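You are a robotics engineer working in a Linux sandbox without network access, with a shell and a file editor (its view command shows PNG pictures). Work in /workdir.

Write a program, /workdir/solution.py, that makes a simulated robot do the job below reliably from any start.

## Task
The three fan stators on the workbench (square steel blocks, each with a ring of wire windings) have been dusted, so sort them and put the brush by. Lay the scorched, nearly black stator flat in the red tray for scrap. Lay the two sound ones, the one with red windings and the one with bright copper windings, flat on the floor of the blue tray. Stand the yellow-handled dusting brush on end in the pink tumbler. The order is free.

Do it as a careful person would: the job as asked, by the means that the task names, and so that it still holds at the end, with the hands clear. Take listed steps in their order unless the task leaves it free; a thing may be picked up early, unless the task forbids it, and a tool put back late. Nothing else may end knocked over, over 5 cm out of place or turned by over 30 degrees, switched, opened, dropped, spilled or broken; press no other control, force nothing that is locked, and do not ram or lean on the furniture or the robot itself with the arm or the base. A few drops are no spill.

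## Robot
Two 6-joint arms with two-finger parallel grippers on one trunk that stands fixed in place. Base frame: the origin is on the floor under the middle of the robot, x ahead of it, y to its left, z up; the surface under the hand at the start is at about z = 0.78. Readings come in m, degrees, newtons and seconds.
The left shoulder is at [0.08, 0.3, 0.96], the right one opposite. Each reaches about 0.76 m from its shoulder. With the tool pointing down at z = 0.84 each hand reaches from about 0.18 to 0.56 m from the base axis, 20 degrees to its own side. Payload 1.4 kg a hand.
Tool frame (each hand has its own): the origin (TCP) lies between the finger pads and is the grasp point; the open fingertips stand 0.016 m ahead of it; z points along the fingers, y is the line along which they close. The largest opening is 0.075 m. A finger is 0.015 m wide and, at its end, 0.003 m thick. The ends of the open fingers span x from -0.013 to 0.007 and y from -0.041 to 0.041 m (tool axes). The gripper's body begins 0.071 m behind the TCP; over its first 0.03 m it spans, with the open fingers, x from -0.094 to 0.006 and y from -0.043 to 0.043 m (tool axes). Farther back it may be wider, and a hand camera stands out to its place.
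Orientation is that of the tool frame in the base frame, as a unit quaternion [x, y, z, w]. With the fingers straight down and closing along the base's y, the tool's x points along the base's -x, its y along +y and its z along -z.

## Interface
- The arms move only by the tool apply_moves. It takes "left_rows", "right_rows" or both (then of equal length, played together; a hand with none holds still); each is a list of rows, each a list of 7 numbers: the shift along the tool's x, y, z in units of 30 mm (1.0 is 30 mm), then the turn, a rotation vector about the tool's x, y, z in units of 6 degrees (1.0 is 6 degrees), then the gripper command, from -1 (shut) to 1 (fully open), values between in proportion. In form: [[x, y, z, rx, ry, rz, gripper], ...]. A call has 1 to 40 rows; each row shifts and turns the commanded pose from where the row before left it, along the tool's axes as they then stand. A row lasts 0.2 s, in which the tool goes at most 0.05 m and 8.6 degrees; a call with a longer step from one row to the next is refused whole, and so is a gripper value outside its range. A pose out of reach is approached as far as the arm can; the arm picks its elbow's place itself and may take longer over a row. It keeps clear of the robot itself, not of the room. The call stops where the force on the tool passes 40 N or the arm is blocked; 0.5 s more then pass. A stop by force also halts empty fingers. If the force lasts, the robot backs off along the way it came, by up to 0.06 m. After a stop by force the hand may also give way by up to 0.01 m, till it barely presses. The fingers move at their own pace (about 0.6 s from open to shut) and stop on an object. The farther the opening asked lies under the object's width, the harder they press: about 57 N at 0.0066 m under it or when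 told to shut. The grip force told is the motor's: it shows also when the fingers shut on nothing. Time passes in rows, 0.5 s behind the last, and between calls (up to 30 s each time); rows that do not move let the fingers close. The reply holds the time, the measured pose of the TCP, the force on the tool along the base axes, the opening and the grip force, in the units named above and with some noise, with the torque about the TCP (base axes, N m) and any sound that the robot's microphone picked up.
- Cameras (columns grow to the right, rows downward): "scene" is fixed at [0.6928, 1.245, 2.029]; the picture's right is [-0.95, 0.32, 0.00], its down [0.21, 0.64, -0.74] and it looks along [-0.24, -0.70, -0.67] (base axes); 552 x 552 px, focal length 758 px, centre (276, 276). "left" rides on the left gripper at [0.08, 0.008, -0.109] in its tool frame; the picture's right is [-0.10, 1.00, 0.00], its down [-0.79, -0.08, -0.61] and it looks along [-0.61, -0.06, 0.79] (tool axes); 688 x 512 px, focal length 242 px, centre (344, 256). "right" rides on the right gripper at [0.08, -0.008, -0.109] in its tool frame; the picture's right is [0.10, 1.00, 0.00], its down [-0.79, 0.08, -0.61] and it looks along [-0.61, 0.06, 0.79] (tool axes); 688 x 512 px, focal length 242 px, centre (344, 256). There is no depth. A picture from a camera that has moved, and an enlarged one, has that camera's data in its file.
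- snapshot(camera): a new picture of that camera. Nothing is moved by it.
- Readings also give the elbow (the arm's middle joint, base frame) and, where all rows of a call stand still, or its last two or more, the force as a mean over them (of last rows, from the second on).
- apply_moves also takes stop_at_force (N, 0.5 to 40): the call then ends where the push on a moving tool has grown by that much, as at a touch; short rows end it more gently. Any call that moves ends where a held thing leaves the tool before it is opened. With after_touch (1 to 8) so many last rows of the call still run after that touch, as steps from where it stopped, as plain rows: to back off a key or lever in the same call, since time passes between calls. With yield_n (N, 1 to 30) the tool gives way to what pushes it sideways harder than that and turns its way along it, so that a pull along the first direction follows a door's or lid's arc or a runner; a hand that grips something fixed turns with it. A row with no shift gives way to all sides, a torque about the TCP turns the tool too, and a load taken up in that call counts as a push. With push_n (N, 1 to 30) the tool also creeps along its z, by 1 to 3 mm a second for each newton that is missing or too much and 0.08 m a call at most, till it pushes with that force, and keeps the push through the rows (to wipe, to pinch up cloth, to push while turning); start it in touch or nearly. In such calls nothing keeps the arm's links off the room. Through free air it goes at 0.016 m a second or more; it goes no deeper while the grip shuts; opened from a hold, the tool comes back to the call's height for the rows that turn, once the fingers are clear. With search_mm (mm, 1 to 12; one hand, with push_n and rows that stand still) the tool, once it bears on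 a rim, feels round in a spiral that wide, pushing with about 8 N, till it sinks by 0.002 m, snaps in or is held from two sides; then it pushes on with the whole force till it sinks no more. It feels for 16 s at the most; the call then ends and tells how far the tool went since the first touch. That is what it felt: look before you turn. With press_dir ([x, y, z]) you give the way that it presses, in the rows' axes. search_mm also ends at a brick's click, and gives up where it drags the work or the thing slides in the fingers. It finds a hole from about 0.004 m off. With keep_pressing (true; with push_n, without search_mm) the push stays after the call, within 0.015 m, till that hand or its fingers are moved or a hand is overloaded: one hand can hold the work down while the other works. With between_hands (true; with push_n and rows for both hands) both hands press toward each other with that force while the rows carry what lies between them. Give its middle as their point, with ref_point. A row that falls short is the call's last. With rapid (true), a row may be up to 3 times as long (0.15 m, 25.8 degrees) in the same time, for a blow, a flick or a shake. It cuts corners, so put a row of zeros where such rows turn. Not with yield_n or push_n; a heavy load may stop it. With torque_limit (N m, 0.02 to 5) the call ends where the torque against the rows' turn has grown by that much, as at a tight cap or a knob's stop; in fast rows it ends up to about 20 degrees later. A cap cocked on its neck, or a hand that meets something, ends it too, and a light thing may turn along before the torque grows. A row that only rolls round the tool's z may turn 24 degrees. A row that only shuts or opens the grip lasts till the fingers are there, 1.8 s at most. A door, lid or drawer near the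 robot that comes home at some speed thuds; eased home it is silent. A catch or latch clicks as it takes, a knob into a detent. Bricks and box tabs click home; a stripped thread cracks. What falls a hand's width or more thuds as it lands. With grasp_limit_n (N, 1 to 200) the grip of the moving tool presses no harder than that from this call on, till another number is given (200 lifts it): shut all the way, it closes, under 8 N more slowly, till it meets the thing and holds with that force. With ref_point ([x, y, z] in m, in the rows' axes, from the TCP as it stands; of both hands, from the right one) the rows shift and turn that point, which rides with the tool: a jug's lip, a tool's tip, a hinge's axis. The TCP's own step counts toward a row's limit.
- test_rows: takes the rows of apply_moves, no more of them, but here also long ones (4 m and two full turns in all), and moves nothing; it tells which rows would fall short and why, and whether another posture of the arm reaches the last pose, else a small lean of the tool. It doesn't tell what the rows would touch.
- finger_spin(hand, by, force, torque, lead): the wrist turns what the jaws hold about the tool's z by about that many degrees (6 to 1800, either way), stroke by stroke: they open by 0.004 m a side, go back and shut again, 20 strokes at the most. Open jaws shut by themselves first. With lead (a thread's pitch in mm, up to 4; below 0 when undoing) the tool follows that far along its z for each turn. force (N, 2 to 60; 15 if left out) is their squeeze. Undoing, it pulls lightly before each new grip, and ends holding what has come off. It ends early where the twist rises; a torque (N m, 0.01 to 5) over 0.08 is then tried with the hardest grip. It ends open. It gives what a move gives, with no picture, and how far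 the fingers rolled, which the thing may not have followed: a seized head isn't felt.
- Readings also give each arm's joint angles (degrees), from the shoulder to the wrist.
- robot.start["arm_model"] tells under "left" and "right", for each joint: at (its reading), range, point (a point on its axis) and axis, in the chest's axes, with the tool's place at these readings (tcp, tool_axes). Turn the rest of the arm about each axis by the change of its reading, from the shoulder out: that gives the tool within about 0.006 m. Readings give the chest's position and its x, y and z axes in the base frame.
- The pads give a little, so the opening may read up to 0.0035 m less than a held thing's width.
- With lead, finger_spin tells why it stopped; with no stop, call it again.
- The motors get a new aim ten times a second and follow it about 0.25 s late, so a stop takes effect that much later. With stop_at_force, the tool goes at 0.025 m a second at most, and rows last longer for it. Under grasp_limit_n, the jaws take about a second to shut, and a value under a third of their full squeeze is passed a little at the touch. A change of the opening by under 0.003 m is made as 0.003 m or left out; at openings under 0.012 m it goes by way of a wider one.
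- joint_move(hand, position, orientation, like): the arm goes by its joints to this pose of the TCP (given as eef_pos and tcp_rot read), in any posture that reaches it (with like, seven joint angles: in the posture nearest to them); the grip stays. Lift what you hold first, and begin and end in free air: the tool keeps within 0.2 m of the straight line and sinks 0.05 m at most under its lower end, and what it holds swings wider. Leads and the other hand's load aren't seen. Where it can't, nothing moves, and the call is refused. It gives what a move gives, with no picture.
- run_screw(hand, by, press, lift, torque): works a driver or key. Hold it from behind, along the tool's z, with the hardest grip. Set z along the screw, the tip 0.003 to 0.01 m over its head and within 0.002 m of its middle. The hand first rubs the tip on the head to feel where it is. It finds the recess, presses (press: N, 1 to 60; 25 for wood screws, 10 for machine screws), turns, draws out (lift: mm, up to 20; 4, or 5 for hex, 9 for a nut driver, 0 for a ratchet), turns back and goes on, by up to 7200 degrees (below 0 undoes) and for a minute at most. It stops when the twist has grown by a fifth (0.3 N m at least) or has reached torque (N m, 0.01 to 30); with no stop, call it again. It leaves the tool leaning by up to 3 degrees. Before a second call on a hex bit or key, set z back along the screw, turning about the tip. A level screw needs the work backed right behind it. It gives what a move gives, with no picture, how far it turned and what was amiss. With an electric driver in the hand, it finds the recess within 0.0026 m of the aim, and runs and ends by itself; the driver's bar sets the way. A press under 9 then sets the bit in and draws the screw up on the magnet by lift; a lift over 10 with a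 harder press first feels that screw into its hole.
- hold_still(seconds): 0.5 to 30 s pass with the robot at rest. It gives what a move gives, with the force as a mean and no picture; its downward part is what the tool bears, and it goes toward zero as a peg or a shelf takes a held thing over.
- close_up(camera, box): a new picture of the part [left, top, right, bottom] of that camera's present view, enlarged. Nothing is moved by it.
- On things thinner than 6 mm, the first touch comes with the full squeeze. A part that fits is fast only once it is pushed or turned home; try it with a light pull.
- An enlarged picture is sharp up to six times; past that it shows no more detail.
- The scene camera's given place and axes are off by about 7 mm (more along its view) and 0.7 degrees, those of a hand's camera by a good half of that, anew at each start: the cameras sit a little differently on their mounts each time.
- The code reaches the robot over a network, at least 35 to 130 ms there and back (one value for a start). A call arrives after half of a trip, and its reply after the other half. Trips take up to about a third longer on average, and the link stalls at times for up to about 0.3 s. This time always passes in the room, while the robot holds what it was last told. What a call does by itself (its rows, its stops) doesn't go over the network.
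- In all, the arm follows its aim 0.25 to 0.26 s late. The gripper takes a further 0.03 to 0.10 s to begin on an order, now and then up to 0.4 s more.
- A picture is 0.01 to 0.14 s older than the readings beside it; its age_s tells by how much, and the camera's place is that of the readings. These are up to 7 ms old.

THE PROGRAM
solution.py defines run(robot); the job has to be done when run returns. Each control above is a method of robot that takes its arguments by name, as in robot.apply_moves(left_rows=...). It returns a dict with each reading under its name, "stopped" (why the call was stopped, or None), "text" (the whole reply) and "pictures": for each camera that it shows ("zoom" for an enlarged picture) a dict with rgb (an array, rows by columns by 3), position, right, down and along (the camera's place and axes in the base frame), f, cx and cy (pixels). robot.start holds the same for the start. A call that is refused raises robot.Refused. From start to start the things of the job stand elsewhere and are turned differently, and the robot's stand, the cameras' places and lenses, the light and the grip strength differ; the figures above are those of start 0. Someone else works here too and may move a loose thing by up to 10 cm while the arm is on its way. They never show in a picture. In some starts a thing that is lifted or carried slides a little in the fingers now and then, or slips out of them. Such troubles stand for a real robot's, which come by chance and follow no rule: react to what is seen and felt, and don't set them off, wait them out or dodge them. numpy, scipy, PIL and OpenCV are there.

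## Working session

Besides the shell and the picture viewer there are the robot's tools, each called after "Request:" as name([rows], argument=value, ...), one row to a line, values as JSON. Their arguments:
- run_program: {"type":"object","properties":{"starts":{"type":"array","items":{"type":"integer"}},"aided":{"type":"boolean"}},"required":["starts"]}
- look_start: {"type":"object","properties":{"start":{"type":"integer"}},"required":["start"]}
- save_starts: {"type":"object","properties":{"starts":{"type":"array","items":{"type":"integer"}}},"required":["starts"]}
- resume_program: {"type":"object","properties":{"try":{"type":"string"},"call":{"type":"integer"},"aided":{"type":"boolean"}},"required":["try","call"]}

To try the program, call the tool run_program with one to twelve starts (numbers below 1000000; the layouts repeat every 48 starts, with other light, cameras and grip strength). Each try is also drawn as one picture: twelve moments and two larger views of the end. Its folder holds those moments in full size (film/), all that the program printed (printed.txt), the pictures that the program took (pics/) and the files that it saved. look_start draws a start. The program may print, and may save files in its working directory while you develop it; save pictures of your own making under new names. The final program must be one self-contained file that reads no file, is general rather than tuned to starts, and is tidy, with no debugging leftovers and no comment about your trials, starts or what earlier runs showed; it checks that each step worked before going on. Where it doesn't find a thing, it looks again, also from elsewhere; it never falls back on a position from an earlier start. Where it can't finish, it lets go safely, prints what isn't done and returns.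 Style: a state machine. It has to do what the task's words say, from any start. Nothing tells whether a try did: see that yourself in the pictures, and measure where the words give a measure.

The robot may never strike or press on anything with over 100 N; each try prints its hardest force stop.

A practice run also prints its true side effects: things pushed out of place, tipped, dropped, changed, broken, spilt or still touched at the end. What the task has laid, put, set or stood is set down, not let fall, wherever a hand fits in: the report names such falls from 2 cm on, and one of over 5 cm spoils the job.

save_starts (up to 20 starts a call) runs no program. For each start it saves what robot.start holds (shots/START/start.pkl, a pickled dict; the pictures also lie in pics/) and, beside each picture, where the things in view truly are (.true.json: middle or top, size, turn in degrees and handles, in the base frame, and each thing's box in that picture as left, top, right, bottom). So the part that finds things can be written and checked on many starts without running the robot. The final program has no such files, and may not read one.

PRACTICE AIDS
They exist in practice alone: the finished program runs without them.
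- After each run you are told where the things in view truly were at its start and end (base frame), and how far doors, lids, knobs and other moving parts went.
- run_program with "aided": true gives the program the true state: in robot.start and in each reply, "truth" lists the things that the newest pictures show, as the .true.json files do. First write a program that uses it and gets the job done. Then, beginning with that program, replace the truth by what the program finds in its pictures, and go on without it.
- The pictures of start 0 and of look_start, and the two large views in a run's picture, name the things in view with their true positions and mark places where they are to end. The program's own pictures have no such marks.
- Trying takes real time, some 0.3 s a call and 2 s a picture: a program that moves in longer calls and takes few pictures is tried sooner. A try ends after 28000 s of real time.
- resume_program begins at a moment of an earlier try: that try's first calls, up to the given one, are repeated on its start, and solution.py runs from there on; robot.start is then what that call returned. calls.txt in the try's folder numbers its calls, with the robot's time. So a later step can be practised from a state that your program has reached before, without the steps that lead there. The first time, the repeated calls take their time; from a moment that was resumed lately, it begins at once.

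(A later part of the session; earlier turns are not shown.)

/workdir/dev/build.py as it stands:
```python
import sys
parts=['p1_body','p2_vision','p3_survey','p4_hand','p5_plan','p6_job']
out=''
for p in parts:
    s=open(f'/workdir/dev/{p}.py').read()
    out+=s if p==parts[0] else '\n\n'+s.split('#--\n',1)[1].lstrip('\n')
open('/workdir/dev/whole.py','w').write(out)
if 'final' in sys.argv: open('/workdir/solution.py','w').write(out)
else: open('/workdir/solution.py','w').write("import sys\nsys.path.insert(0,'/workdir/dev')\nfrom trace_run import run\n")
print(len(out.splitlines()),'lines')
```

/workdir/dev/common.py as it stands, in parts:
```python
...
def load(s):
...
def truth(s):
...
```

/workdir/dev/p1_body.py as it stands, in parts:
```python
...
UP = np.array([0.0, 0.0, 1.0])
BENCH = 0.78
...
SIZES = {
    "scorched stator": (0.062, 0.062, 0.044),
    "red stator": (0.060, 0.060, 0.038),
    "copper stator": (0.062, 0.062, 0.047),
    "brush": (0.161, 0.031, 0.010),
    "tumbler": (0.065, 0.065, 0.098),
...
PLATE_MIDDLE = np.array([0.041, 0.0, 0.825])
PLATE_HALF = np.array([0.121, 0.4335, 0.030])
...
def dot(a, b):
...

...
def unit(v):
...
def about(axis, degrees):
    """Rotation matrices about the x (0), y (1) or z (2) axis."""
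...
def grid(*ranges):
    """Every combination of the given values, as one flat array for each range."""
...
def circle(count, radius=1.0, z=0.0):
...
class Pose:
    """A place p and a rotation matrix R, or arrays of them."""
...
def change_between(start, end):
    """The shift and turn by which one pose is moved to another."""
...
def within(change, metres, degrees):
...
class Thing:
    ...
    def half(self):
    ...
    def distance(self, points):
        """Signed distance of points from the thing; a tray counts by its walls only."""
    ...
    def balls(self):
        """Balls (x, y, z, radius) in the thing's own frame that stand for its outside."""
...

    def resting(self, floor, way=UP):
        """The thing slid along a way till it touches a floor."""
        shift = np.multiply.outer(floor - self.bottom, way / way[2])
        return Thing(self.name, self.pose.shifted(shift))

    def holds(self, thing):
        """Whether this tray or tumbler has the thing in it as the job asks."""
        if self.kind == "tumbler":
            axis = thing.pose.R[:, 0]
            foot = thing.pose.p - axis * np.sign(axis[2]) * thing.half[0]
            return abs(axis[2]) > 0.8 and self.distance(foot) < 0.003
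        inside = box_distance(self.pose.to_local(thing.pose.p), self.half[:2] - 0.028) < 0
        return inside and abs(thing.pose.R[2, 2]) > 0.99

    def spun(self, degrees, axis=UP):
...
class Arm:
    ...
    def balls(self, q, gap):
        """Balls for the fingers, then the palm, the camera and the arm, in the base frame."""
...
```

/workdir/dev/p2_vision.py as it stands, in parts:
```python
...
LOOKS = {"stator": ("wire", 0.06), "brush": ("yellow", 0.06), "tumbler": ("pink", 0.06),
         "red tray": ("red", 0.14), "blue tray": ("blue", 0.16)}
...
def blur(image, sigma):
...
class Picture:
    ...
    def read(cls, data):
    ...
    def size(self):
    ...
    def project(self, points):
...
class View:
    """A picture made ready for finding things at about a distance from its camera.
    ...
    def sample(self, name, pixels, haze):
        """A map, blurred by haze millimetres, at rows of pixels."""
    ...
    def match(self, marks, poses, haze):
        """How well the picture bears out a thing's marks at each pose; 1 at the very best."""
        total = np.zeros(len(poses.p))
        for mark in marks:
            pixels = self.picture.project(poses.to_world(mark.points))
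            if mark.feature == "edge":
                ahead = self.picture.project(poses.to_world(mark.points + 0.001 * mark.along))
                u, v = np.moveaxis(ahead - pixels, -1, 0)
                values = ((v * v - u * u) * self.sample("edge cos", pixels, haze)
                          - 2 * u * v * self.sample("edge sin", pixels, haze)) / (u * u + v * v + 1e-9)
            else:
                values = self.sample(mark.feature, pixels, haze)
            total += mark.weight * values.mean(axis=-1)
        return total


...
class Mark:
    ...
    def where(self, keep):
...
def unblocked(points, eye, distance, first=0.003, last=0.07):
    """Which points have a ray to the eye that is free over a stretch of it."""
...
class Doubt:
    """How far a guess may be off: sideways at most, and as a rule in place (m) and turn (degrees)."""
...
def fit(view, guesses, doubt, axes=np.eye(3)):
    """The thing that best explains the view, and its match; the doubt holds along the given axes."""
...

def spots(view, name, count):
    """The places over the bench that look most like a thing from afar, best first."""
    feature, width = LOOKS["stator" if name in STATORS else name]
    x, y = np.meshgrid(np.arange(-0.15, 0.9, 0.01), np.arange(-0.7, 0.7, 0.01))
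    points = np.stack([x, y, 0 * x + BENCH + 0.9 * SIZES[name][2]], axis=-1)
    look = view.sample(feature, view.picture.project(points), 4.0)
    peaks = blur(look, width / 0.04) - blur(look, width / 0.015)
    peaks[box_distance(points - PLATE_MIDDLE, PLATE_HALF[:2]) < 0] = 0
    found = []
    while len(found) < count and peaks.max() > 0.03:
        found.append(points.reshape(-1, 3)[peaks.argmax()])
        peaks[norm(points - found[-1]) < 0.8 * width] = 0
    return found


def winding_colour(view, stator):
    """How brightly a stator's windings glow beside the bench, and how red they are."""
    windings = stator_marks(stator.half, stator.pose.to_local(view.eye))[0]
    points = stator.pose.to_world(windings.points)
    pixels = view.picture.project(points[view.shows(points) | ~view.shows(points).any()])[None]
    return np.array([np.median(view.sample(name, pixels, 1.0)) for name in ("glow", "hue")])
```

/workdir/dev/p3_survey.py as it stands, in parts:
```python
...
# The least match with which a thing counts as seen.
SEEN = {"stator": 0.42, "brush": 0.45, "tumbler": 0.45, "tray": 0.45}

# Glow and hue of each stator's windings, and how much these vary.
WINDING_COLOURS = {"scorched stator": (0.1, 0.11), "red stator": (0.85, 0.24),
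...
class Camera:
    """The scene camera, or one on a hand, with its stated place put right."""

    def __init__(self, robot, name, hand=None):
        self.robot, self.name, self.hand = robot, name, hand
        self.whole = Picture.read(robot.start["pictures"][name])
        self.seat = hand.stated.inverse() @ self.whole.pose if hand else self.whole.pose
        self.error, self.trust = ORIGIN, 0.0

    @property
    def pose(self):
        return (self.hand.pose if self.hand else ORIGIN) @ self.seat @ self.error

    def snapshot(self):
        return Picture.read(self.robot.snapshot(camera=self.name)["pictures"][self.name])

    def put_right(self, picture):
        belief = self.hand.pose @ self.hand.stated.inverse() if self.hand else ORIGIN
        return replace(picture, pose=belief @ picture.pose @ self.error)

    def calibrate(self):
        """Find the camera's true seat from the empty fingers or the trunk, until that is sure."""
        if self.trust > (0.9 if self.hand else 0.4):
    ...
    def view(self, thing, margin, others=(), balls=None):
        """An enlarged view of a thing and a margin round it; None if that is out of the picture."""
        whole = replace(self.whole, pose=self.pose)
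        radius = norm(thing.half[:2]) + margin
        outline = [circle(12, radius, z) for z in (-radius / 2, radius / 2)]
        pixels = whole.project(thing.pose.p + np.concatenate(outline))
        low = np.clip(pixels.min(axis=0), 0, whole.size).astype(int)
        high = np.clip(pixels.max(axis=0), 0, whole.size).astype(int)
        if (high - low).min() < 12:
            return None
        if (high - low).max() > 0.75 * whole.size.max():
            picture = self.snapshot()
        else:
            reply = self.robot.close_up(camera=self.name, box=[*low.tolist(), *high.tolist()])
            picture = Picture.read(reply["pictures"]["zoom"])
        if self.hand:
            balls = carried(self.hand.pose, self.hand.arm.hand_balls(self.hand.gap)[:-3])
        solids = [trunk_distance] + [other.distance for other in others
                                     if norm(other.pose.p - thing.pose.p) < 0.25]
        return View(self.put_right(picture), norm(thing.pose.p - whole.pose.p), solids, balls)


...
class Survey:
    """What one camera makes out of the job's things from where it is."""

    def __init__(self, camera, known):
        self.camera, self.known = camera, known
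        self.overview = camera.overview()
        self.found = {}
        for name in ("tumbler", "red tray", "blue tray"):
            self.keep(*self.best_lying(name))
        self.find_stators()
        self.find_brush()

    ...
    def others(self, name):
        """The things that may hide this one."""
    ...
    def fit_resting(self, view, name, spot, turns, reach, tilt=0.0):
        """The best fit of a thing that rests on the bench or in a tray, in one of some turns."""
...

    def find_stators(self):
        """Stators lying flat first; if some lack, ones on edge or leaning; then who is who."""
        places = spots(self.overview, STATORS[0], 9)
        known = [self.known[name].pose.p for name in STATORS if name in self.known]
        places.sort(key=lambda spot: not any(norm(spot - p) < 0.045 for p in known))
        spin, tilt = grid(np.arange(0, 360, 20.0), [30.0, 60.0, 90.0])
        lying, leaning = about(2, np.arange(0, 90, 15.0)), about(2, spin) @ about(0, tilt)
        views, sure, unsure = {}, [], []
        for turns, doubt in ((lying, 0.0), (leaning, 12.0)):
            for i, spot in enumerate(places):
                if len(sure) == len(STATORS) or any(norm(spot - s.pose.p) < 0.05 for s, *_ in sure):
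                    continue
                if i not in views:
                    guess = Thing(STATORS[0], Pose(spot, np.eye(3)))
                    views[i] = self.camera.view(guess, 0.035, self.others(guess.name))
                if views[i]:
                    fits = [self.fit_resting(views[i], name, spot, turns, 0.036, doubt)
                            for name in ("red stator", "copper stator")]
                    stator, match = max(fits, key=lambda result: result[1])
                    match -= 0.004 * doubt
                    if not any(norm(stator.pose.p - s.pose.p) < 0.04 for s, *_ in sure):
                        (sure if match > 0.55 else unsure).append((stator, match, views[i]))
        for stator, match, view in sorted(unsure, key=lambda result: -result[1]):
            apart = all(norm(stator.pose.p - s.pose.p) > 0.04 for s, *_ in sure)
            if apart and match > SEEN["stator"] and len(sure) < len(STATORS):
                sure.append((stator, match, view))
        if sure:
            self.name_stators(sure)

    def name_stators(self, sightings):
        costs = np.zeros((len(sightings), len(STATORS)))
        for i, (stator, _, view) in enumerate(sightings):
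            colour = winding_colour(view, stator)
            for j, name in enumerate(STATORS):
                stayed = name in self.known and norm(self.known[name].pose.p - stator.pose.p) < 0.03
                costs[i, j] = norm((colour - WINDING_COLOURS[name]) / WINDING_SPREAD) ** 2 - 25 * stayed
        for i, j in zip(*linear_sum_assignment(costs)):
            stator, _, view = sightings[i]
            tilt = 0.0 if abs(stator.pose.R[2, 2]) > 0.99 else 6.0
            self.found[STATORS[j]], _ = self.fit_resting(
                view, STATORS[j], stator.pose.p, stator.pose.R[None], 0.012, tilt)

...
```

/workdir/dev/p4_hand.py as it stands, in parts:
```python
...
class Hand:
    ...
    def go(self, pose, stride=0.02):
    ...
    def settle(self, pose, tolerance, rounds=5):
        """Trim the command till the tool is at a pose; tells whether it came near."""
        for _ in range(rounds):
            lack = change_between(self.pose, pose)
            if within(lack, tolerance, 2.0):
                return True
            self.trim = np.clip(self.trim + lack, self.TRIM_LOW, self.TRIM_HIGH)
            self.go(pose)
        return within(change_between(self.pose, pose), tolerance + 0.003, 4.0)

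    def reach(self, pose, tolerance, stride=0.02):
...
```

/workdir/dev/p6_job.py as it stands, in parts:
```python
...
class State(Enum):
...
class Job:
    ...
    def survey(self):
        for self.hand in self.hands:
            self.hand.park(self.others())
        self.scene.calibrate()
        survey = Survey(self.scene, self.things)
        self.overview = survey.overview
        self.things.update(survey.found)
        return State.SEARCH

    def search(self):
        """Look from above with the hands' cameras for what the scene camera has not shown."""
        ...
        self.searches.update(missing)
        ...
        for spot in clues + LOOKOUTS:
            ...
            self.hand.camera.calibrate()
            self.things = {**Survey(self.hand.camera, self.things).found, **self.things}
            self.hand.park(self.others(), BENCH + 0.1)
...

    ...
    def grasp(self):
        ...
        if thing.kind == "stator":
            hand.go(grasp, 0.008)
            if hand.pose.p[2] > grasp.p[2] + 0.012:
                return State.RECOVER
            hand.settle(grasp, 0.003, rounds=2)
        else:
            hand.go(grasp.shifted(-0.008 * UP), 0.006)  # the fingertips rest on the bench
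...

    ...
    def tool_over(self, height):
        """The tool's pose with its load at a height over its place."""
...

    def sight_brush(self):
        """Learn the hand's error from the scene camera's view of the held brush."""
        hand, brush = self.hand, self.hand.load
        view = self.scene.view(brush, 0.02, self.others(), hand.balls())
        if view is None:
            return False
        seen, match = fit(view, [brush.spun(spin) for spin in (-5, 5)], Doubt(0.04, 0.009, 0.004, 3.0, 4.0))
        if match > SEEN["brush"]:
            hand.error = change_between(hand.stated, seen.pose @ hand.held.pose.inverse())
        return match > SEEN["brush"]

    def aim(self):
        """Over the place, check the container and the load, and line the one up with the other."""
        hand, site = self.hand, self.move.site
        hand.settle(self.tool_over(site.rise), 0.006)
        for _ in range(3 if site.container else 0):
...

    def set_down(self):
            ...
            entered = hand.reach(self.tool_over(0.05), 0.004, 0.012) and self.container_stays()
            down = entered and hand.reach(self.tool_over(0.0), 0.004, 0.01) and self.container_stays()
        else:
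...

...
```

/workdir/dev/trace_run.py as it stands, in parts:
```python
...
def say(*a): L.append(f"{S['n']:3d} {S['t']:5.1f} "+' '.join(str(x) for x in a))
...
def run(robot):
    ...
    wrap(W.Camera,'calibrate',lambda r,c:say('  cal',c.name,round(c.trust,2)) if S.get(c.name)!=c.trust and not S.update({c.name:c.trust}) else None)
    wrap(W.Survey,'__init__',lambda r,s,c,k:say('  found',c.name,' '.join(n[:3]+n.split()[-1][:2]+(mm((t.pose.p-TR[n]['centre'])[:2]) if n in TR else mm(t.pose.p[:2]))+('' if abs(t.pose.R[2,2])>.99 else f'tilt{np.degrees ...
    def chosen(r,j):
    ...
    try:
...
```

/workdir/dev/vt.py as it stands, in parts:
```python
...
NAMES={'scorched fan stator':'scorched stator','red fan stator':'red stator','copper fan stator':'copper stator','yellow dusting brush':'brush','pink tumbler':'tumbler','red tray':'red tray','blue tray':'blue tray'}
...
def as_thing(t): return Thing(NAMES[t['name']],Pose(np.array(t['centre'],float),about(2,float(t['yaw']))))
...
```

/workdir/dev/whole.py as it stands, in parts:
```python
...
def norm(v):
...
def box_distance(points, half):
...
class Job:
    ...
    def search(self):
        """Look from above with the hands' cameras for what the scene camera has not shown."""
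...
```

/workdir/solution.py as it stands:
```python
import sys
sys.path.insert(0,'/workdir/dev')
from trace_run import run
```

View /workdir/view/a.png

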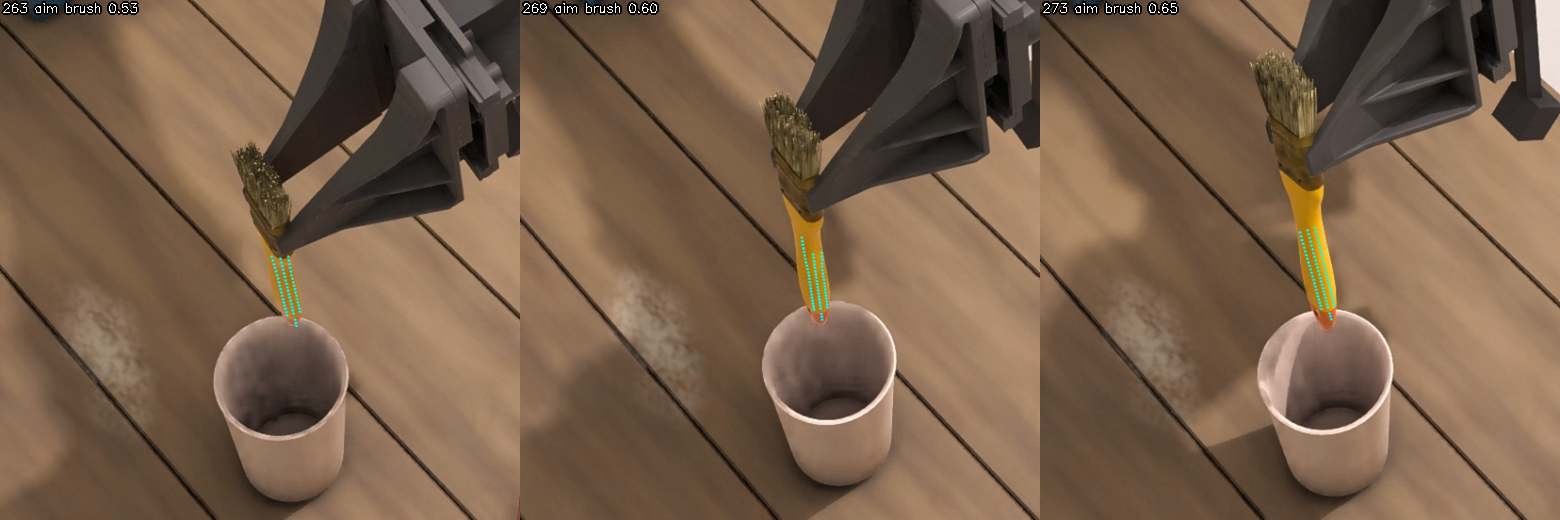

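```bash
cd /workdir/dev; cat common.py vt.py; cat > t28.py <<'E'
from common import *
import numpy as np
out=[]
for s in range(48):
    st=load(s);T=truth(s);p=np.array(st['pictures']['scene']['position'])
    t=[v for k,v in T.items() if 'tumbler' in k][0] if isinstance(T,dict) else [t for t in T if 'tumbler' in t['name']][0]
    r=p-np.array(t['centre']);out.append((round(np.degrees(np.arccos(r[2]/np.linalg.norm(r)))),round(np.degrees(np.arctan2(r[1],r[0]))),round(np.linalg.norm(r),1)))
print(sorted(out))
E
python3 t28.py | sed 's/np.float64//g'
```

```text
import pickle, json, numpy as np, cv2
def load(s):
    d=pickle.load(open(f'/workdir/shots/{s}/start.pkl','rb'))
    return d
def truth(s):
    out={}
    lst=[]
    for c in ('scene','left','right'):
        t=json.load(open(f'/workdir/shots/{s}/pics/000_{c}.true.json'))
        for th in t['things']:
            key=(th['name'],tuple(th.get('centre',th.get('top'))))
            if key not in out:
                out[key]=th; th['cam']=c
    return list(out.values())
import pickle,glob,time,sys
from p5_plan import *
NAMES={'scorched fan stator':'scorched stator','red fan stator':'red stator','copper fan stator':'copper stator','yellow dusting brush':'brush','pink tumbler':'tumbler','red tray':'red tray','blue tray':'blue tray'}
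def logs(pat='../runs/00[78]*'):
    for r in sorted(glob.glob(pat)):
        try: yield r.split('/')[-1],pickle.load(open(r+'/log.pkl','rb'))
        except FileNotFoundError: pass
def as_thing(t): return Thing(NAMES[t['name']],Pose(np.array(t['centre'],float),about(2,float(t['yaw']))))
def yaw(th): return np.degrees(np.arctan2(th.pose.R[1,0],th.pose.R[0,0]))
def tilt(th): return np.degrees(np.arccos(np.clip(abs(th.pose.R[2,2]),-1,1)))
def draw(view,th=None,marks=None,w=320,text=''):
    pic=view.picture;k=w/max(pic.size);im=cv2.resize(pic.rgb,None,fx=k,fy=k,interpolation=cv2.INTER_AREA)
    for m in (marks or marks_in(view,th)) if th else ():
        for u,v in pic.project(th.pose.to_world(m.points))*k:
            if abs(u)<1e4 and abs(v)<1e4 and m.weight>0: cv2.circle(im,(int(u*8-4),int(v*8-4)),24 if m.feature=='hole' else 5,(0,255,0) if m.feature in('edge','hole') else (0,255,255),1 if m.feature=='hole' else -1,cv2.LINE_AA,3)
    c=np.zeros((w,w,3),np.uint8);c[:im.shape[0],:im.shape[1]]=im[:w,:w];cv2.putText(c,text,(2,12),0,.42,(0,0,0),3);cv2.putText(c,text,(2,12),0,.42,(255,255,255));return c
def save(ims,cols,path='/workdir/view/a.png'):
    ims=list(ims)
    while len(ims)%cols: ims.append(ims[0]*0)
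    cv2.imwrite(path,np.vstack([np.hstack(ims[i:i+cols]) for i in range(0,len(ims),cols)])[...,::-1])
[(17, 28, (0.9)), (19, 43, (0.9)), (21, 59, (1.0)), (22, 33, (1.0)), (22, 61, (1.0)), (23, -35, (0.9)), (24, 11, (0.9)), (24, 70, (1.0)), (25, 37, (0.9)), (27, 70, (1.0)), (28, -2, (1.0)), (29, 41, (0.9)), (30, -37, (1.1)), (30, 44, (1.1)), (30, 84, (1.6)), (31, 59, (0.9)), (31, 95, (1.3)), (32, -58, (1.0)), (32, 57, (0.9)), (33, 44, (0.9)), (34, -77, (1.1)), (34, -57, (1.0)), (34, -54, (1.0)), (34, 68, (1.0)), (35, -74, (1.0)), (36, -74, (1.1)), (36, 45, (0.9)), (36, 63, (0.9)), (37, 82, (1.3)), (38, 51, (0.9)), (38, 63, (1.2)), (38, 66, (0.9)), (38, 76, (0.9)), (39, 39, (1.0)), (39, 46, (0.9)), (40, -71, (1.0)), (41, -80, (1.1)), (41, 63, (0.9)), (42, -77, (1.0)), (42, -52, (1.0)), (42, 49, (0.9)), (42, 67, (1.3)), (43, -61, (1.1)), (43, 68, (0.9)), (43, 84, (0.9)), (44, 80, (1.7)), (47, -93, (1.1)), (48, 73, (0.9))]
```

```bash
cd /workdir/dev; python3 - <<'E'
import re
def sub(path,a,b):
    s=open(path).read();assert s.count(a)==1,(path,a,s.count(a));open(path,'w').write(s.replace(a,b))
# survey
sub('p3_survey.py','''    def snapshot(self):
        return Picture.read(self.robot.snapshot(camera=self.name)["pictures"][self.name])
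''','''    def snapshot(self, box=None):
        if box:
            reply = self.robot.close_up(camera=self.name, box=box)
        else:
            reply = self.robot.snapshot(camera=self.name)
        if self.hand:
            self.hand.reading = reply
        return Picture.read(reply["pictures"]["zoom" if box else self.name])
''')
sub('p3_survey.py','''        if (high - low).max() > 0.75 * whole.size.max():
            picture = self.snapshot()
        else:
            reply = self.robot.close_up(camera=self.name, box=[*low.tolist(), *high.tolist()])
            picture = Picture.read(reply["pictures"]["zoom"])
''','''        small = (high - low).max() < 0.75 * whole.size.max()
        picture = self.snapshot([*low.tolist(), *high.tolist()] if small else None)
''')
sub('p3_survey.py','''    def __init__(self, camera, known):
        self.camera, self.known = camera, known
''','''    def __init__(self, camera, known, clues):
        self.camera, self.known, self.clues = camera, known, clues
''')
s=open('p3_survey.py').read()
a=s.index('    def find_stators(self):');b=s.index('    def name_stators')
s=s[:a]+'''    def stator_trials(self):
        """Places to try for a stator, and whether for one that leans or stands on edge there.

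        First come the places of the known ones and where wire shows, then round the known and
        lost ones. Only there can one have tipped.
        """
        last = [self.known[name].pose.p if name in self.known else self.clues[name]
                for name in STATORS if name in self.known or name in self.clues]
        last = [np.append(place[:2], BENCH + 0.025) for place in last]
        wire = spots(self.overview, STATORS[0], 9)
        for spot in last + wire:
            yield spot, False
        lost = [place for place in last if self.is_free(place, 0.05)]
        for spot in wire + lost:
            if any(norm(spot - place) < 0.16 for place in lost):
                yield spot, True
        for place in lost:
            for step in circle(6, 0.055):
                yield from ((place + step, False), (place + step, True))

    def is_free(self, place, room):
        return all(norm(place - stator.pose.p) > room for stator, _ in self.stators)

    def find_stators(self):
        spin, tilt = grid(np.arange(0, 360, 20.0), [30.0, 60.0, 90.0])
        lying, leaning = about(2, np.arange(0, 90, 15.0)), about(2, spin) @ about(0, tilt)
        unsure = []
        for spot, tipped in self.stator_trials():
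            if len(self.stators) == len(STATORS):
                break
            guess = Thing(STATORS[0], Pose(spot, np.eye(3)))
            view = self.is_free(spot, 0.045) and self.camera.view(guess, 0.035, self.others(guess.name))
            if not view:
                continue
            fits = [self.fit_resting(view, name, spot, leaning if tipped else lying, 0.036, 12.0 * tipped)
                    for name in ("red stator", "copper stator")]
            stator, match = max(fits, key=lambda result: result[1])
            match -= 0.06 * tipped
            if match > SURE and self.is_free(stator.pose.p, 0.04):
                self.stators.append((stator, view))
            elif match > SEEN["stator"]:
                unsure.append((match, stator, view))
        for _, stator, view in sorted(unsure, key=lambda result: -result[0]):
            if len(self.stators) < len(STATORS) and self.is_free(stator.pose.p, 0.04):
                self.stators.append((stator, view))
        self.name_stators()

'''+s[b:]
s=s.replace('''    def name_stators(self, sightings):
        costs = np.zeros((len(sightings), len(STATORS)))
        for i, (stator, _, view) in enumerate(sightings):''','''    def name_stators(self):
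        """Tell them apart by their windings' colours and by where they were before."""
        costs = np.zeros((len(self.stators), len(STATORS)))
        for i, (stator, view) in enumerate(self.stators):''').replace("stator, _, view = sightings[i]","stator, view = self.stators[i]")
s=s.replace("        self.found = {}\n","        self.found = {}\n        self.stators = []  # each with its view, not yet named\n")
s=s.replace('''"tray": 0.45}
''','''"tray": 0.45}
SURE = 0.55
''')
open('p3_survey.py','w').write(s)
sub('p2_vision.py','''        if mark.feature == "edge":
            mark = mark.where(np.abs(dot(mark.along, unit(eye - mark.points))) < 0.93)
''','''        if mark.feature == "edge" and thing.kind != "brush":
            mark = mark.where(np.abs(dot(mark.along, unit(eye - mark.points))) < 0.93)
''')
# hand
sub('p4_hand.py','''        """Trim the command till the tool is at a pose; tells whether it came near."""
        for _ in range(rounds):
            lack = change_between(self.pose, pose)
            if within(lack, tolerance, 2.0):
                return True
            self.trim = np.clip(self.trim + lack, self.TRIM_LOW, self.TRIM_HIGH)
            self.go(pose)
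        return within(change_between(self.pose, pose), tolerance + 0.003, 4.0)
''','''        """Trim the command till the tool is at a pose, less nicely in height; tells if it came near."""
        weights = np.array([1, 1, 0.4, 1, 1, 1])
        for _ in range(rounds):
            lack = change_between(self.pose, pose)
            if within(lack * weights, tolerance, 2.0):
                return True
            self.trim = np.clip(self.trim + lack, self.TRIM_LOW, self.TRIM_HIGH)
            self.go(pose)
        return within(change_between(self.pose, pose) * weights, tolerance + 0.003, 4.0)
''')
# job
sub('p6_job.py','''            hand.go(grasp, 0.008)
            if hand.pose.p[2] > grasp.p[2] + 0.012:
                return State.RECOVER
            hand.settle(grasp, 0.003, rounds=2)
''','''            hand.trim[2] = min(hand.trim[2], 0)
            hand.go(grasp, 0.008)
            if hand.pose.p[2] < grasp.p[2] + 0.02:
                hand.settle(grasp, 0.002, rounds=3)
            if hand.pose.p[2] > grasp.p[2] + 0.009:  # a finger has landed on something
                return State.RECOVER
''')
s=open('p6_job.py').read()
a=s.index('    def sight_brush(self):');b=s.index('    def aim(self):')
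s=s[:a]+'''    def sight_brush(self):
        """Learn how far the held brush's lower end is off sideways, with the scene camera."""
        hand = self.hand
        stated = Thing("brush", hand.stated @ hand.held.pose)
        view = self.scene.view(stated, 0.02, self.others(), hand.balls())
        if view is None:
            return False
        seen, match = fit(view, [stated.spun(spin) for spin in (-5, 5)],
                          Doubt(0.04, 0.012, 0.0, 1.5, 10.0), view.picture.pose.R)
        if match > SEEN["brush"]:
            ray = seen.foot - view.eye
            hand.error[:3] = view.eye + ray * (stated.foot[2] - view.eye[2]) / ray[2] - stated.foot
        return match > SEEN["brush"]

'''+s[b:]
s=s.replace("Survey(self.scene, self.things)","Survey(self.scene, self.things, self.clues)").replace("Survey(self.hand.camera, self.things)","Survey(self.hand.camera, self.things, self.clues)")
s=s.replace("hand.reach(self.tool_over(0.0), 0.004, 0.01)","hand.reach(self.tool_over(0.0), 0.003, 0.01)")
open('p6_job.py','w').write(s)
sub('p1_body.py','''            axis = thing.pose.R[:, 0]
            foot = thing.pose.p - axis * np.sign(axis[2]) * thing.half[0]
            return abs(axis[2]) > 0.8 and self.distance(foot) < 0.003
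''','''            return abs(thing.pose.R[2, 0]) > 0.8 and self.distance(thing.foot) < 0.003
''')
sub('p1_body.py','''    def resting(self, floor, way=UP):''','''    @property
    def foot(self):
        """The lower end of its length."""
        return self.pose.p - self.pose.R[:, 0] * np.sign(self.pose.R[2, 0]) * self.half[0]

    def resting(self, floor, way=UP):''')
sub('trace_run.py',"lambda r,s,c,k:say('  found'","lambda r,s,c,k,cl:say('  found'")
E
python3 build.py; python3 - <<'E'
import pickle,glob
L=pickle.load(open(glob.glob('/workdir/runs/008_start48')[0]+'/log.pkl','rb'))
print(type(L),len(L)); e=L[3]; print(type(e), list(e.keys()) if isinstance(e,dict) else [type(x) for x in e])
E
grep -n "close_up\|snapshot" /workdir/runs/009_start96/calls.txt | head -3
```

```text
1571 lines
<class 'list'> 45
<class 'dict'> ['tag', 'camera', 'cam', 'zoom', 'truth', 'reading']
5:5 10.2 s snapshot
6:6 10.3 s snapshot
7:7 10.4 s close_up
```

```bash
cd /workdir/dev; python3 - <<'E'
import pickle,glob
L=pickle.load(open(glob.glob('/workdir/runs/008_start48')[0]+'/log.pkl','rb'))
print(list(L[3]['reading'].keys()))
E
grep -n "reading" /workdir/dev/*.py | grep -v "^/workdir/dev/\(whole\|p[0-9]\)" | head -5; ls /workdir/runs/009_start96; du -sh /workdir/runs/009_start96; df -h /workdir | tail -1
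```

```text
['stopped', 'time_s', 'left_eef_pos', 'left_tcp_rot', 'left_force', 'left_torque', 'left_finger_gap', 'left_finger_force', 'left_joint angles', 'left_elbow', 'right_eef_pos', 'right_tcp_rot', 'right_force', 'right_torque', 'right_finger_gap', 'right_finger_force', 'right_joint angles', 'right_elbow', "left joints allow a turn about the tool's z of", 'chest position', 'chest axes']
/workdir/dev/exp1.py:10:    def read(s,k): return s.rig.reading[f'{s.name}_{k}']
/workdir/dev/exp1.py:17:            s.rig.reading=s.rig.robot.apply_moves(**{s.name+'_rows':rows[i:i+40]},**kw)
/workdir/dev/exp1.py:20:            st=s.rig.reading['stopped']
/workdir/dev/exp1.py:75:        s.robot=robot;s.reading=robot.start;s.hands=[Hand(s,'left'),Hand(s,'right')];s.things={};s.log=[];s.raw={};s.moves=[]
/workdir/dev/exp1.py:88:        s.log.append(dict(tag=tag,camera=camera,cam=cam,zoom=z,truth=dict(s.raw),reading={k:v for k,v in s.reading.items() if k not in('pictures','text','truth')}))
calls.txt
film
film.png
fits.pkl
pics
printed.txt
solution.py
trace.txt
74M	/workdir/runs/009_start96
/dev/vda        252G  2.6G   79G   4% /
```

Request:
run_program(starts=[97,98,99], aided=true)

```text
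start 97: the program ran to its end; ended at 19 s after 17 calls; force stops 0; side effects: none; picture: runs/010_start97/film.png
truly, at the start (base frame, m): scorched fan stator middle [0.337, 0.067, 0.802], turned -135.0 degrees; red tray top [0.388, 0.266, 0.783], turned -66.0 degrees; red fan stator middle [0.541, -0.166, 0.799], turned -50.0 degrees; blue tray top [0.348, -0.242, 0.783], turned 100.0 degrees; copper fan stator middle [0.572, 0.017, 0.804], turned 103.0 degrees; yellow dusting brush middle [0.328, -0.06, 0.785], turned 0.0 degrees; pink tumbler middle [0.553, 0.134, 0.829], turned 103.0 degrees; red tray middle [0.388, 0.266, 0.805], turned -66.0 degrees; blue tray middle [0.348, -0.242, 0.794], turned 100.0 degrees; stator bolt middle [0.517, 0.35, 0.783], turned -130.0 degrees; fan rotor middle [0.567, 0.251, 0.796], turned -70.0 degrees; fan regulator board middle [0.58, -0.375, 0.788], turned -86.0 degrees; fan capacitor middle [0.55, 0.54, 0.787], turned -30.0 degrees; hank of copper wire middle [0.715, -0.145, 0.786], turned -80.0 degrees; hank of burnt wire middle [0.745, -0.225, 0.786], turned -80.0 degrees; lead of the bench iron middle [0.725, -0.449, 0.786]
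truly, at the end (base frame, m): scorched fan stator middle [0.337, 0.067, 0.802], turned -135.0 degrees; red tray top [0.388, 0.266, 0.783], turned -66.0 degrees; red fan stator middle [0.541, -0.166, 0.799], turned -50.0 degrees; blue tray top [0.348, -0.242, 0.783], turned 100.0 degrees; copper fan stator middle [0.572, 0.017, 0.804], turned 103.0 degrees; yellow dusting brush middle [0.328, -0.06, 0.785], turned 0.0 degrees; pink tumbler middle [0.553, 0.134, 0.829], turned 103.0 degrees; hank of copper wire middle [0.715, -0.145, 0.786], turned -80.0 degrees; fan regulator board middle [0.58, -0.375, 0.788], turned -86.0 degrees; blue tray middle [0.348, -0.242, 0.794], turned 100.0 degrees; hank of burnt wire middle [0.745, -0.225, 0.786], turned -80.0 degrees; test key middle [0.782, -0.022, 0.832], slid to -0.0 (shut 0.0, open 0.002); bench scale tare button middle [0.814, -0.255, 0.799], slid to -0.0 (shut 0.0, open 0.002); tester power key middle [0.832, -0.022, 0.832], slid to -0.0 (shut 0.0, open 0.002); lead of the bench iron middle [0.725, -0.449, 0.786]; bench scale middle [0.9, -0.2, 0.789], turned -90.0 degrees
truly, parts that move: bench scale tare button slides from 0 (shut) to 2 (open) mm: -0 at the start, -0 to -0 on the way, -0 at the end; test key slides from 0 (shut) to 2 (open) mm: -0 at the start, -0 to -0 on the way, -0 at the end; tester power key slides from 0 (shut) to 2 (open) mm: -0 at the start, -0 to -0 on the way, -0 at the end
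                                                                                                                                                        ~^^^
  File "/workdir/dev/whole.py", line 1399, in approach
    hand.camera.calibrate()
    ~~~~~~~~~~~~~~~~~~~~~^^
  File "/workdir/dev/trace_run.py", line 28, in f
    r=g(*a,**k);after(r,*a,**k);return r
  File "/workdir/dev/whole.py", line 758, in calibrate
    marks = finger_marks(self.hand.stated, self.hand.gap)
                         ^^^^^^^^^^^^^^^^
  File "/workdir/dev/whole.py", line 955, in stated
    quaternion = self.reading[self.name + "_tcp_rot"]
                 ~~~~~~~~~~~~^^^^^^^^^^^^^^^^^^^^^^^^
KeyError: 'right_tcp_rot'

calls 17 t 18.8 real 21 tries {'red stator': 1}

start 98: the program ran to its end; ended at 18 s after 21 calls; force stops 0; side effects: none; picture: runs/010_start98/film.png
truly, at the start (base frame, m): scorched fan stator middle [0.348, -0.047, 0.802], turned -64.0 degrees; red tray top [0.387, 0.26, 0.783], turned 34.0 degrees; red fan stator middle [0.627, -0.253, 0.799], turned 136.0 degrees; blue tray top [0.385, -0.352, 0.783], turned 170.0 degrees; copper fan stator middle [0.614, -0.136, 0.804], turned 113.0 degrees; yellow dusting brush middle [0.386, -0.167, 0.785], turned 10.0 degrees; pink tumbler middle [0.491, -0.035, 0.829], turned -114.0 degrees; red tray middle [0.387, 0.26, 0.805], turned 34.0 degrees; blue tray middle [0.385, -0.352, 0.794], turned 170.0 degrees; stator bolt middle [0.567, 0.3, 0.783], turned -130.0 degrees; fan rotor middle [0.617, 0.201, 0.796], turned -70.0 degrees; stator bolt middle [0.613, 0.397, 0.783], turned 20.0 degrees; stator bolt middle [0.635, 0.333, 0.783], turned -60.0 degrees; fan regulator board middle [0.63,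 -0.425, 0.788], turned -86.0 degrees; fan capacitor middle [0.6, 0.49, 0.787], turned -30.0 degrees; stator bolt middle [0.649, 0.425, 0.783], turned -15.0 degrees
truly, at the end (base frame, m): scorched fan stator middle [0.348, -0.047, 0.802], turned -64.0 degrees; red tray top [0.387, 0.26, 0.783], turned 34.0 degrees; red fan stator middle [0.627, -0.253, 0.799], turned 136.0 degrees; blue tray top [0.385, -0.352, 0.783], turned 170.0 degrees; copper fan stator middle [0.614, -0.136, 0.804], turned 113.0 degrees; yellow dusting brush middle [0.386, -0.167, 0.785], turned 10.0 degrees; pink tumbler middle [0.491, -0.035, 0.829], turned -114.0 degrees; red tray middle [0.387, 0.26, 0.805], turned 34.0 degrees; fan rotor middle [0.617, 0.201, 0.796], turned -70.0 degrees; stator bolt middle [0.567, 0.3, 0.783], turned -130.0 degrees; blue tray middle [0.385, -0.352, 0.794], turned 170.0 degrees; stator bolt middle [0.635, 0.333, 0.783], turned -60.0 degrees
                                                                                                                                                 ~^^^
  File "/workdir/dev/whole.py", line 1364, in search
    self.hand.camera.calibrate()
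    ~~~~~~~~~~~~~~~~~~~~~~~~~~^^
  File "/workdir/dev/trace_run.py", line 28, in f
    r=g(*a,**k);after(r,*a,**k);return r
  File "/workdir/dev/whole.py", line 758, in calibrate
    marks = finger_marks(self.hand.stated, self.hand.gap)
                         ^^^^^^^^^^^^^^^^
  File "/workdir/dev/whole.py", line 955, in stated
    quaternion = self.reading[self.name + "_tcp_rot"]
                 ~~~~~~~~~~~~^^^^^^^^^^^^^^^^^^^^^^^^
KeyError: 'left_tcp_rot'

calls 21 t 18.4 real 25 tries {}

start 99: the program ran to its end; ended at 18 s after 15 calls; force stops 0; side effects: none; picture: runs/010_start99/film.png
truly, at the start (base frame, m): scorched fan stator middle [0.417, 0.078, 0.802], turned 105.0 degrees; red tray top [0.484, 0.355, 0.783], turned -98.0 degrees; red fan stator middle [0.604, -0.202, 0.799], turned 144.0 degrees; blue tray top [0.417, -0.231, 0.783], turned -84.0 degrees; copper fan stator middle [0.571, -0.098, 0.804], turned -13.0 degrees; yellow dusting brush middle [0.495, 0.032, 0.785], turned -84.0 degrees; pink tumbler middle [0.603, 0.046, 0.829], turned 11.0 degrees; blue tray middle [0.417, -0.231, 0.794], turned -84.0 degrees; red tray middle [0.484, 0.355, 0.805], turned -98.0 degrees; stator bolt middle [0.617, 0.35, 0.783], turned -130.0 degrees; fan rotor middle [0.667, 0.251, 0.796], turned -70.0 degrees; fan regulator board middle [0.68, -0.375, 0.788], turned -86.0 degrees
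truly, at the end (base frame, m): scorched fan stator middle [0.417, 0.078, 0.802], turned 105.0 degrees; red tray top [0.484, 0.355, 0.783], turned -98.0 degrees; red fan stator middle [0.604, -0.202, 0.799], turned 144.0 degrees; blue tray top [0.417, -0.231, 0.783], turned -84.0 degrees; copper fan stator middle [0.571, -0.098, 0.804], turned -13.0 degrees; yellow dusting brush middle [0.495, 0.032, 0.785], turned -84.0 degrees; pink tumbler middle [0.603, 0.046, 0.829], turned 11.0 degrees; red tray middle [0.484, 0.355, 0.805], turned -98.0 degrees; fan rotor middle [0.667, 0.251, 0.796], turned -70.0 degrees; blue tray middle [0.417, -0.231, 0.794], turned -84.0 degrees; stator bolt middle [0.617, 0.35, 0.783], turned -130.0 degrees
                                                                                                                                                         ~^^^
  File "/workdir/dev/whole.py", line 1399, in approach
    hand.camera.calibrate()
    ~~~~~~~~~~~~~~~~~~~~~^^
  File "/workdir/dev/trace_run.py", line 28, in f
    r=g(*a,**k);after(r,*a,**k);return r
  File "/workdir/dev/whole.py", line 758, in calibrate
    marks = finger_marks(self.hand.stated, self.hand.gap)
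                         ^^^^^^^^^^^^^^^^
  File "/workdir/dev/whole.py", line 955, in stated
    quaternion = self.reading[self.name + "_tcp_rot"]
                 ~~~~~~~~~~~~^^^^^^^^^^^^^^^^^^^^^^^^
KeyError: 'left_tcp_rot'

calls 15 t 17.4 real 20 tries {'scorched stator': 1}
```

```bash
cd /workdir/dev; cat > ed.py <<'E'
def sub(path,a,b,n=1):
    s=open(path).read();assert s.count(a)==n,(path,a,s.count(a));open(path,'w').write(s.replace(a,b))
def between(path,a,b,new):
    s=open(path).read();assert s.count(a)==1,(path,a,s.count(a));i=s.index(a);j=s.index(b,i) if b else len(s);open(path,'w').write(s[:i]+new+s[j:])
E
python3 - <<'E'
from ed import *
sub('p3_survey.py','''        if self.hand:
            self.hand.reading = reply
''','')
E
python3 build.py; cat ../runs/010_start98/trace.txt | head -12; python3 fits.py start98 0 30
```

```text
1569 lines
  0   0.0 START
  4   9.6 SURVEY
  5   9.6   cal scene 0.79
 19   9.6   found scene tumtu[1,0] redtr[3,2] blutr[1,-3] redst[3,-1] copst[3,-1] brubr[-1,-1]
 19   9.6 SEARCH
 21  18.4 Traceback (most recent call last):
  File "/workdir/dev/trace_run.py", line 55, in run
    J=W.Job(Proxy(robot));J.run()
                          ~~~~~^^
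  File "/workdir/dev/whole.py", line 1300, in run
    state = getattr(self, state.name.lower())()
  File "/workdir/dev/trace_run.py", line 51, in f
24
```

View /workdir/view/a.png

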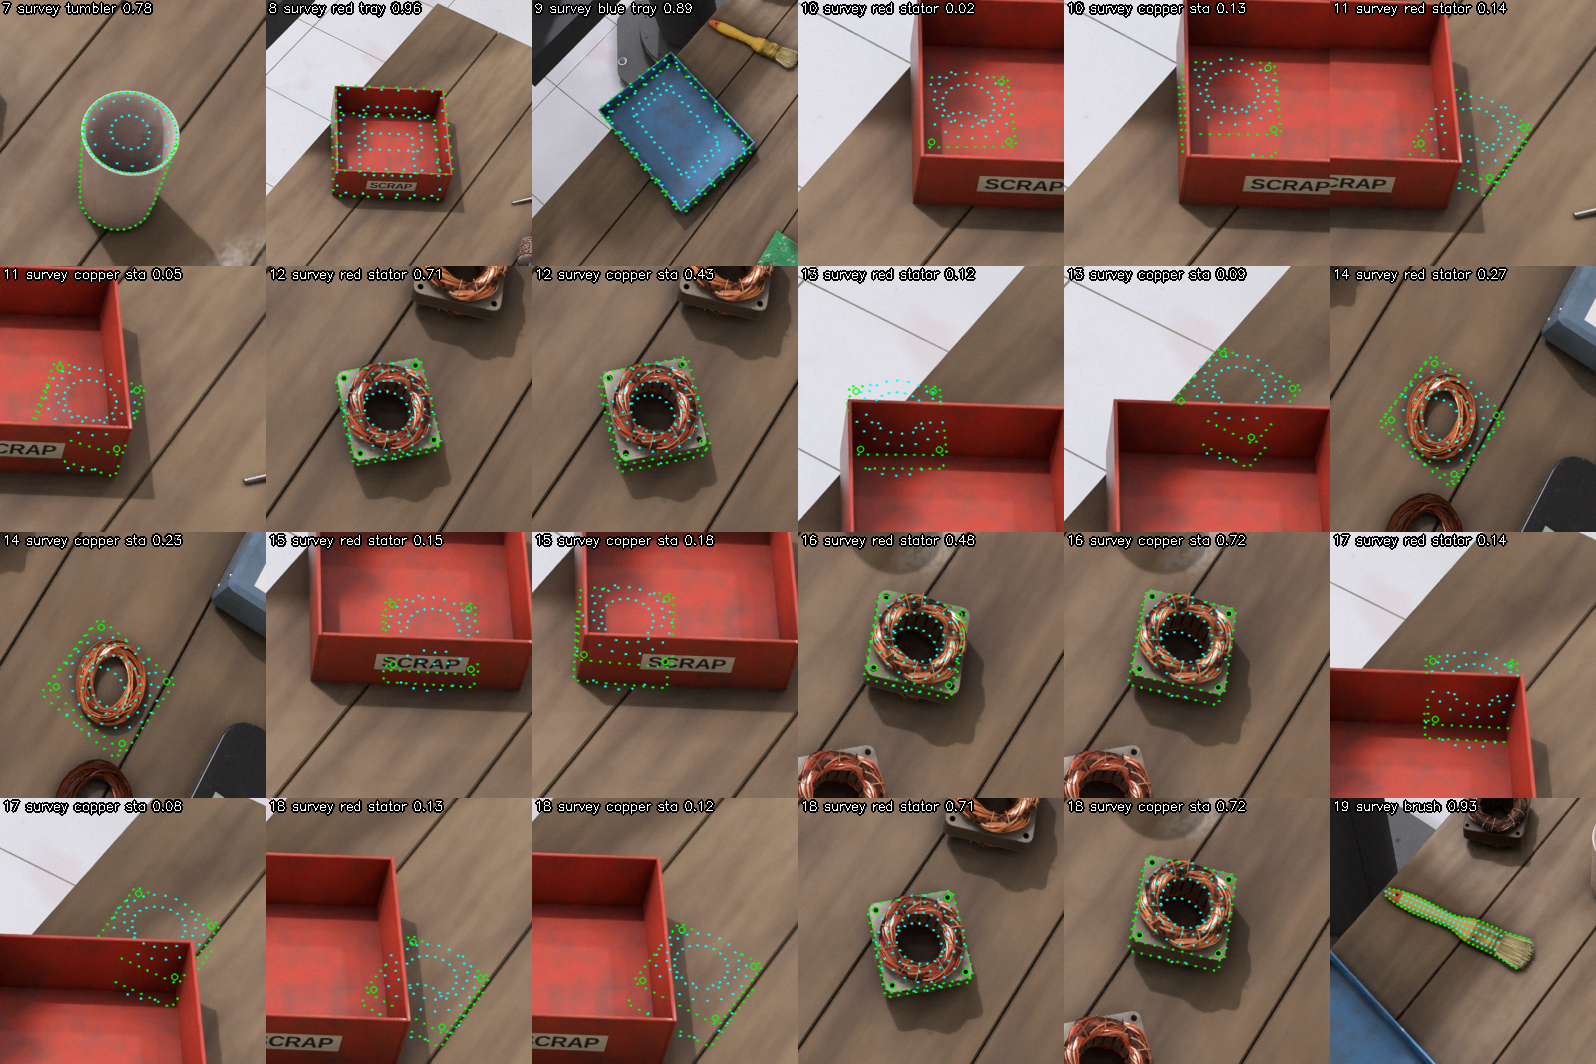

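```bash
cd /workdir/dev; python3 - <<'E'
from ed import *
between('p2_vision.py','def spots(view, name, count):','def winding_colour','''def spots(view, name, count, decoy=None):
    """The places over the bench that look most like a thing from afar, best first.

    A decoy is a tray whose walls look alike and are left out.
    """
    feature, width = LOOKS["stator" if name in STATORS else name]
    x, y = np.meshgrid(np.arange(-0.15, 0.9, 0.01), np.arange(-0.7, 0.7, 0.01))
    points = np.stack([x, y, 0 * x + BENCH + 0.9 * SIZES[name][2]], axis=-1)
    look = view.sample(feature, view.picture.project(points), 4.0)
    if decoy:
        clear = unblocked(points.reshape(-1, 3), view.eye, lambda p: decoy.distance(p) - 0.012, -0.06, 0.02)
        look *= clear.reshape(look.shape)
    peaks = blur(look, width / 0.04) - blur(look, width / 0.015)
    peaks[box_distance(points - PLATE_MIDDLE, PLATE_HALF[:2]) < 0] = 0
    found = []
    while len(found) < count and peaks.max() > 0.02:
        found.append(points.reshape(-1, 3)[peaks.argmax()])
        peaks[norm(points - found[-1]) < 0.8 * width] = 0
    return found


''')
sub('p3_survey.py','spots(self.overview, STATORS[0], 9)','spots(self.overview, STATORS[0], 12, self.found.get("red tray"))')
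E
cat > t29.py <<'E'
from vt import *
from common import *
import glob
rows=[]
for s in range(48):
    st=load(s);T={NAMES[t['name']]:as_thing(t) for t in truth(s) if t['name'] in NAMES and 'centre' in t}
    pic=Picture.read(st['pictures']['scene']);v=View(pic,1.25*(pic.pose.p[2]-BENCH))
    sp=np.array(spots(v,STATORS[0],25,T.get('red tray')))
    vis=[t['name'] for t in json.load(open(f'/workdir/shots/{s}/pics/000_scene.true.json'))['things']]
    r=[]
    for n in STATORS:
        if n not in T or n.replace(' stator',' fan stator') not in vis: r.append('-');continue
        d=norm((sp-T[n].pose.p)[:,:2]);i=np.flatnonzero(d<0.036)
        r.append(str(i[0]) if len(i) else 'X')
    rows.append(f"{s}:{','.join(r)}/{len(sp)}")
print(' '.join(rows))
E
python3 t29.py
```

```text
0:2,0,1/7 1:2,0,1/3 2:0,1,3/4 3:2,1,0/4 4:1,2,0/7 5:1,0,2/4 6:1,0,2/4 7:2,0,1/4 8:3,1,0/6 9:3,0,1/9 10:2,1,0/7 11:5,1,0/7 12:2,0,1/9 13:X,2,1/4 14:2,0,1/5 15:2,X,0/6 16:1,2,0/5 17:0,X,X/3 18:0,2,1/4 19:1,2,0/3 20:4,1,0/6 21:2,1,0/6 22:1,0,2/4 23:0,2,1/4 24:2,0,1/6 25:X,X,4/7 26:2,0,1/4 27:2,1,0/5 28:2,1,0/6 29:3,1,0/5 30:1,2,0/8 31:3,0,1/9 32:2,1,0/5 33:2,0,1/5 34:2,1,0/4 35:2,1,0/4 36:0,2,1/4 37:X,X,2/4 38:1,0,3/6 39:0,3,1/4 40:1,2,0/7 41:2,1,0/5 42:X,X,3/4 43:3,1,0/6 44:0,1,2/4 45:2,1,0/3 46:0,1,2/4 47:X,0,1/5
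```

```bash
cd /workdir/dev; python3 build.py; cat > brief.py <<'E'
"""brief view of traces: python3 brief.py RUNPATTERN"""
import sys,glob,re
for d in sorted(glob.glob('/workdir/runs/'+sys.argv[1])):
    print('==',d.split('/')[-1]);line=''
    for l in open(d+'/trace.txt'):
        m=re.match(r'\s*(\d+)\s+([\d.]+) (.*)',l)
        if not m: print(l.rstrip()[:150]);continue
        n,_,t=m.groups();t=t.strip()
        if t.startswith('move'): print(line);line=f'{n} '+t[5:]+' |'
        elif t.startswith('fit'):
            w=t.split();sc=float([x for x in w if re.fullmatch(r'-?\d\.\d\d',x)][0])
            if sc<0.55: line+=f' {n}fit:{w[1]}{sc}'
        elif t.startswith('found'):
            k=len(t.split())-2;bad=[x for x in t.split()[2:] if 'tilt' in x and not x.startswith('brubr') or max(abs(int(v)) for v in re.search(r'\[(.*)\]',x).group(1).split(','))>9]
            if k<7 or bad: line+=f' {n}found{k}{t.split()[1][0]}:'+','.join(bad)
        elif t.startswith('cal'):
            if float(t.split()[-1])<(0.4 if 'scene' in t else 0.9): line+=' '+t
        elif t.startswith('sight_brush'): line+=' sb:'+t.split()[1][0]+re.search(r'err (\[.*?\])',t).group(1)+t.split('truth')[-1].strip()
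        elif t.startswith('sight'):
            if 'False' in t: line+=f' {n}sightF:'+t.split()[1]
        elif t.startswith('load'):
            v=[abs(int(x)) for x in re.findall(r'-?\d+',t.split('gap')[0])]
            if 'False' in t or max(v[:3])>6 or max(v[3:])>5: line+=f' {n}'+t.replace('True ','').replace(' ','')
        elif t.startswith('settle'):
            if 'False' in t: line+=f' {n}settleF'+t.split()[2]
        elif t.startswith('RELEASE'): line+=' REL'+t.split('true')[-1].strip()
        elif t in('RECOVER','CARRY','GIVE_UP','LOWER'): line+=f' {n}{t[:3]}'
        elif t.isupper(): pass
        else: line+=f' {n}<{t[:70]}>'
    print(line)
E
```

```text
1575 lines
```

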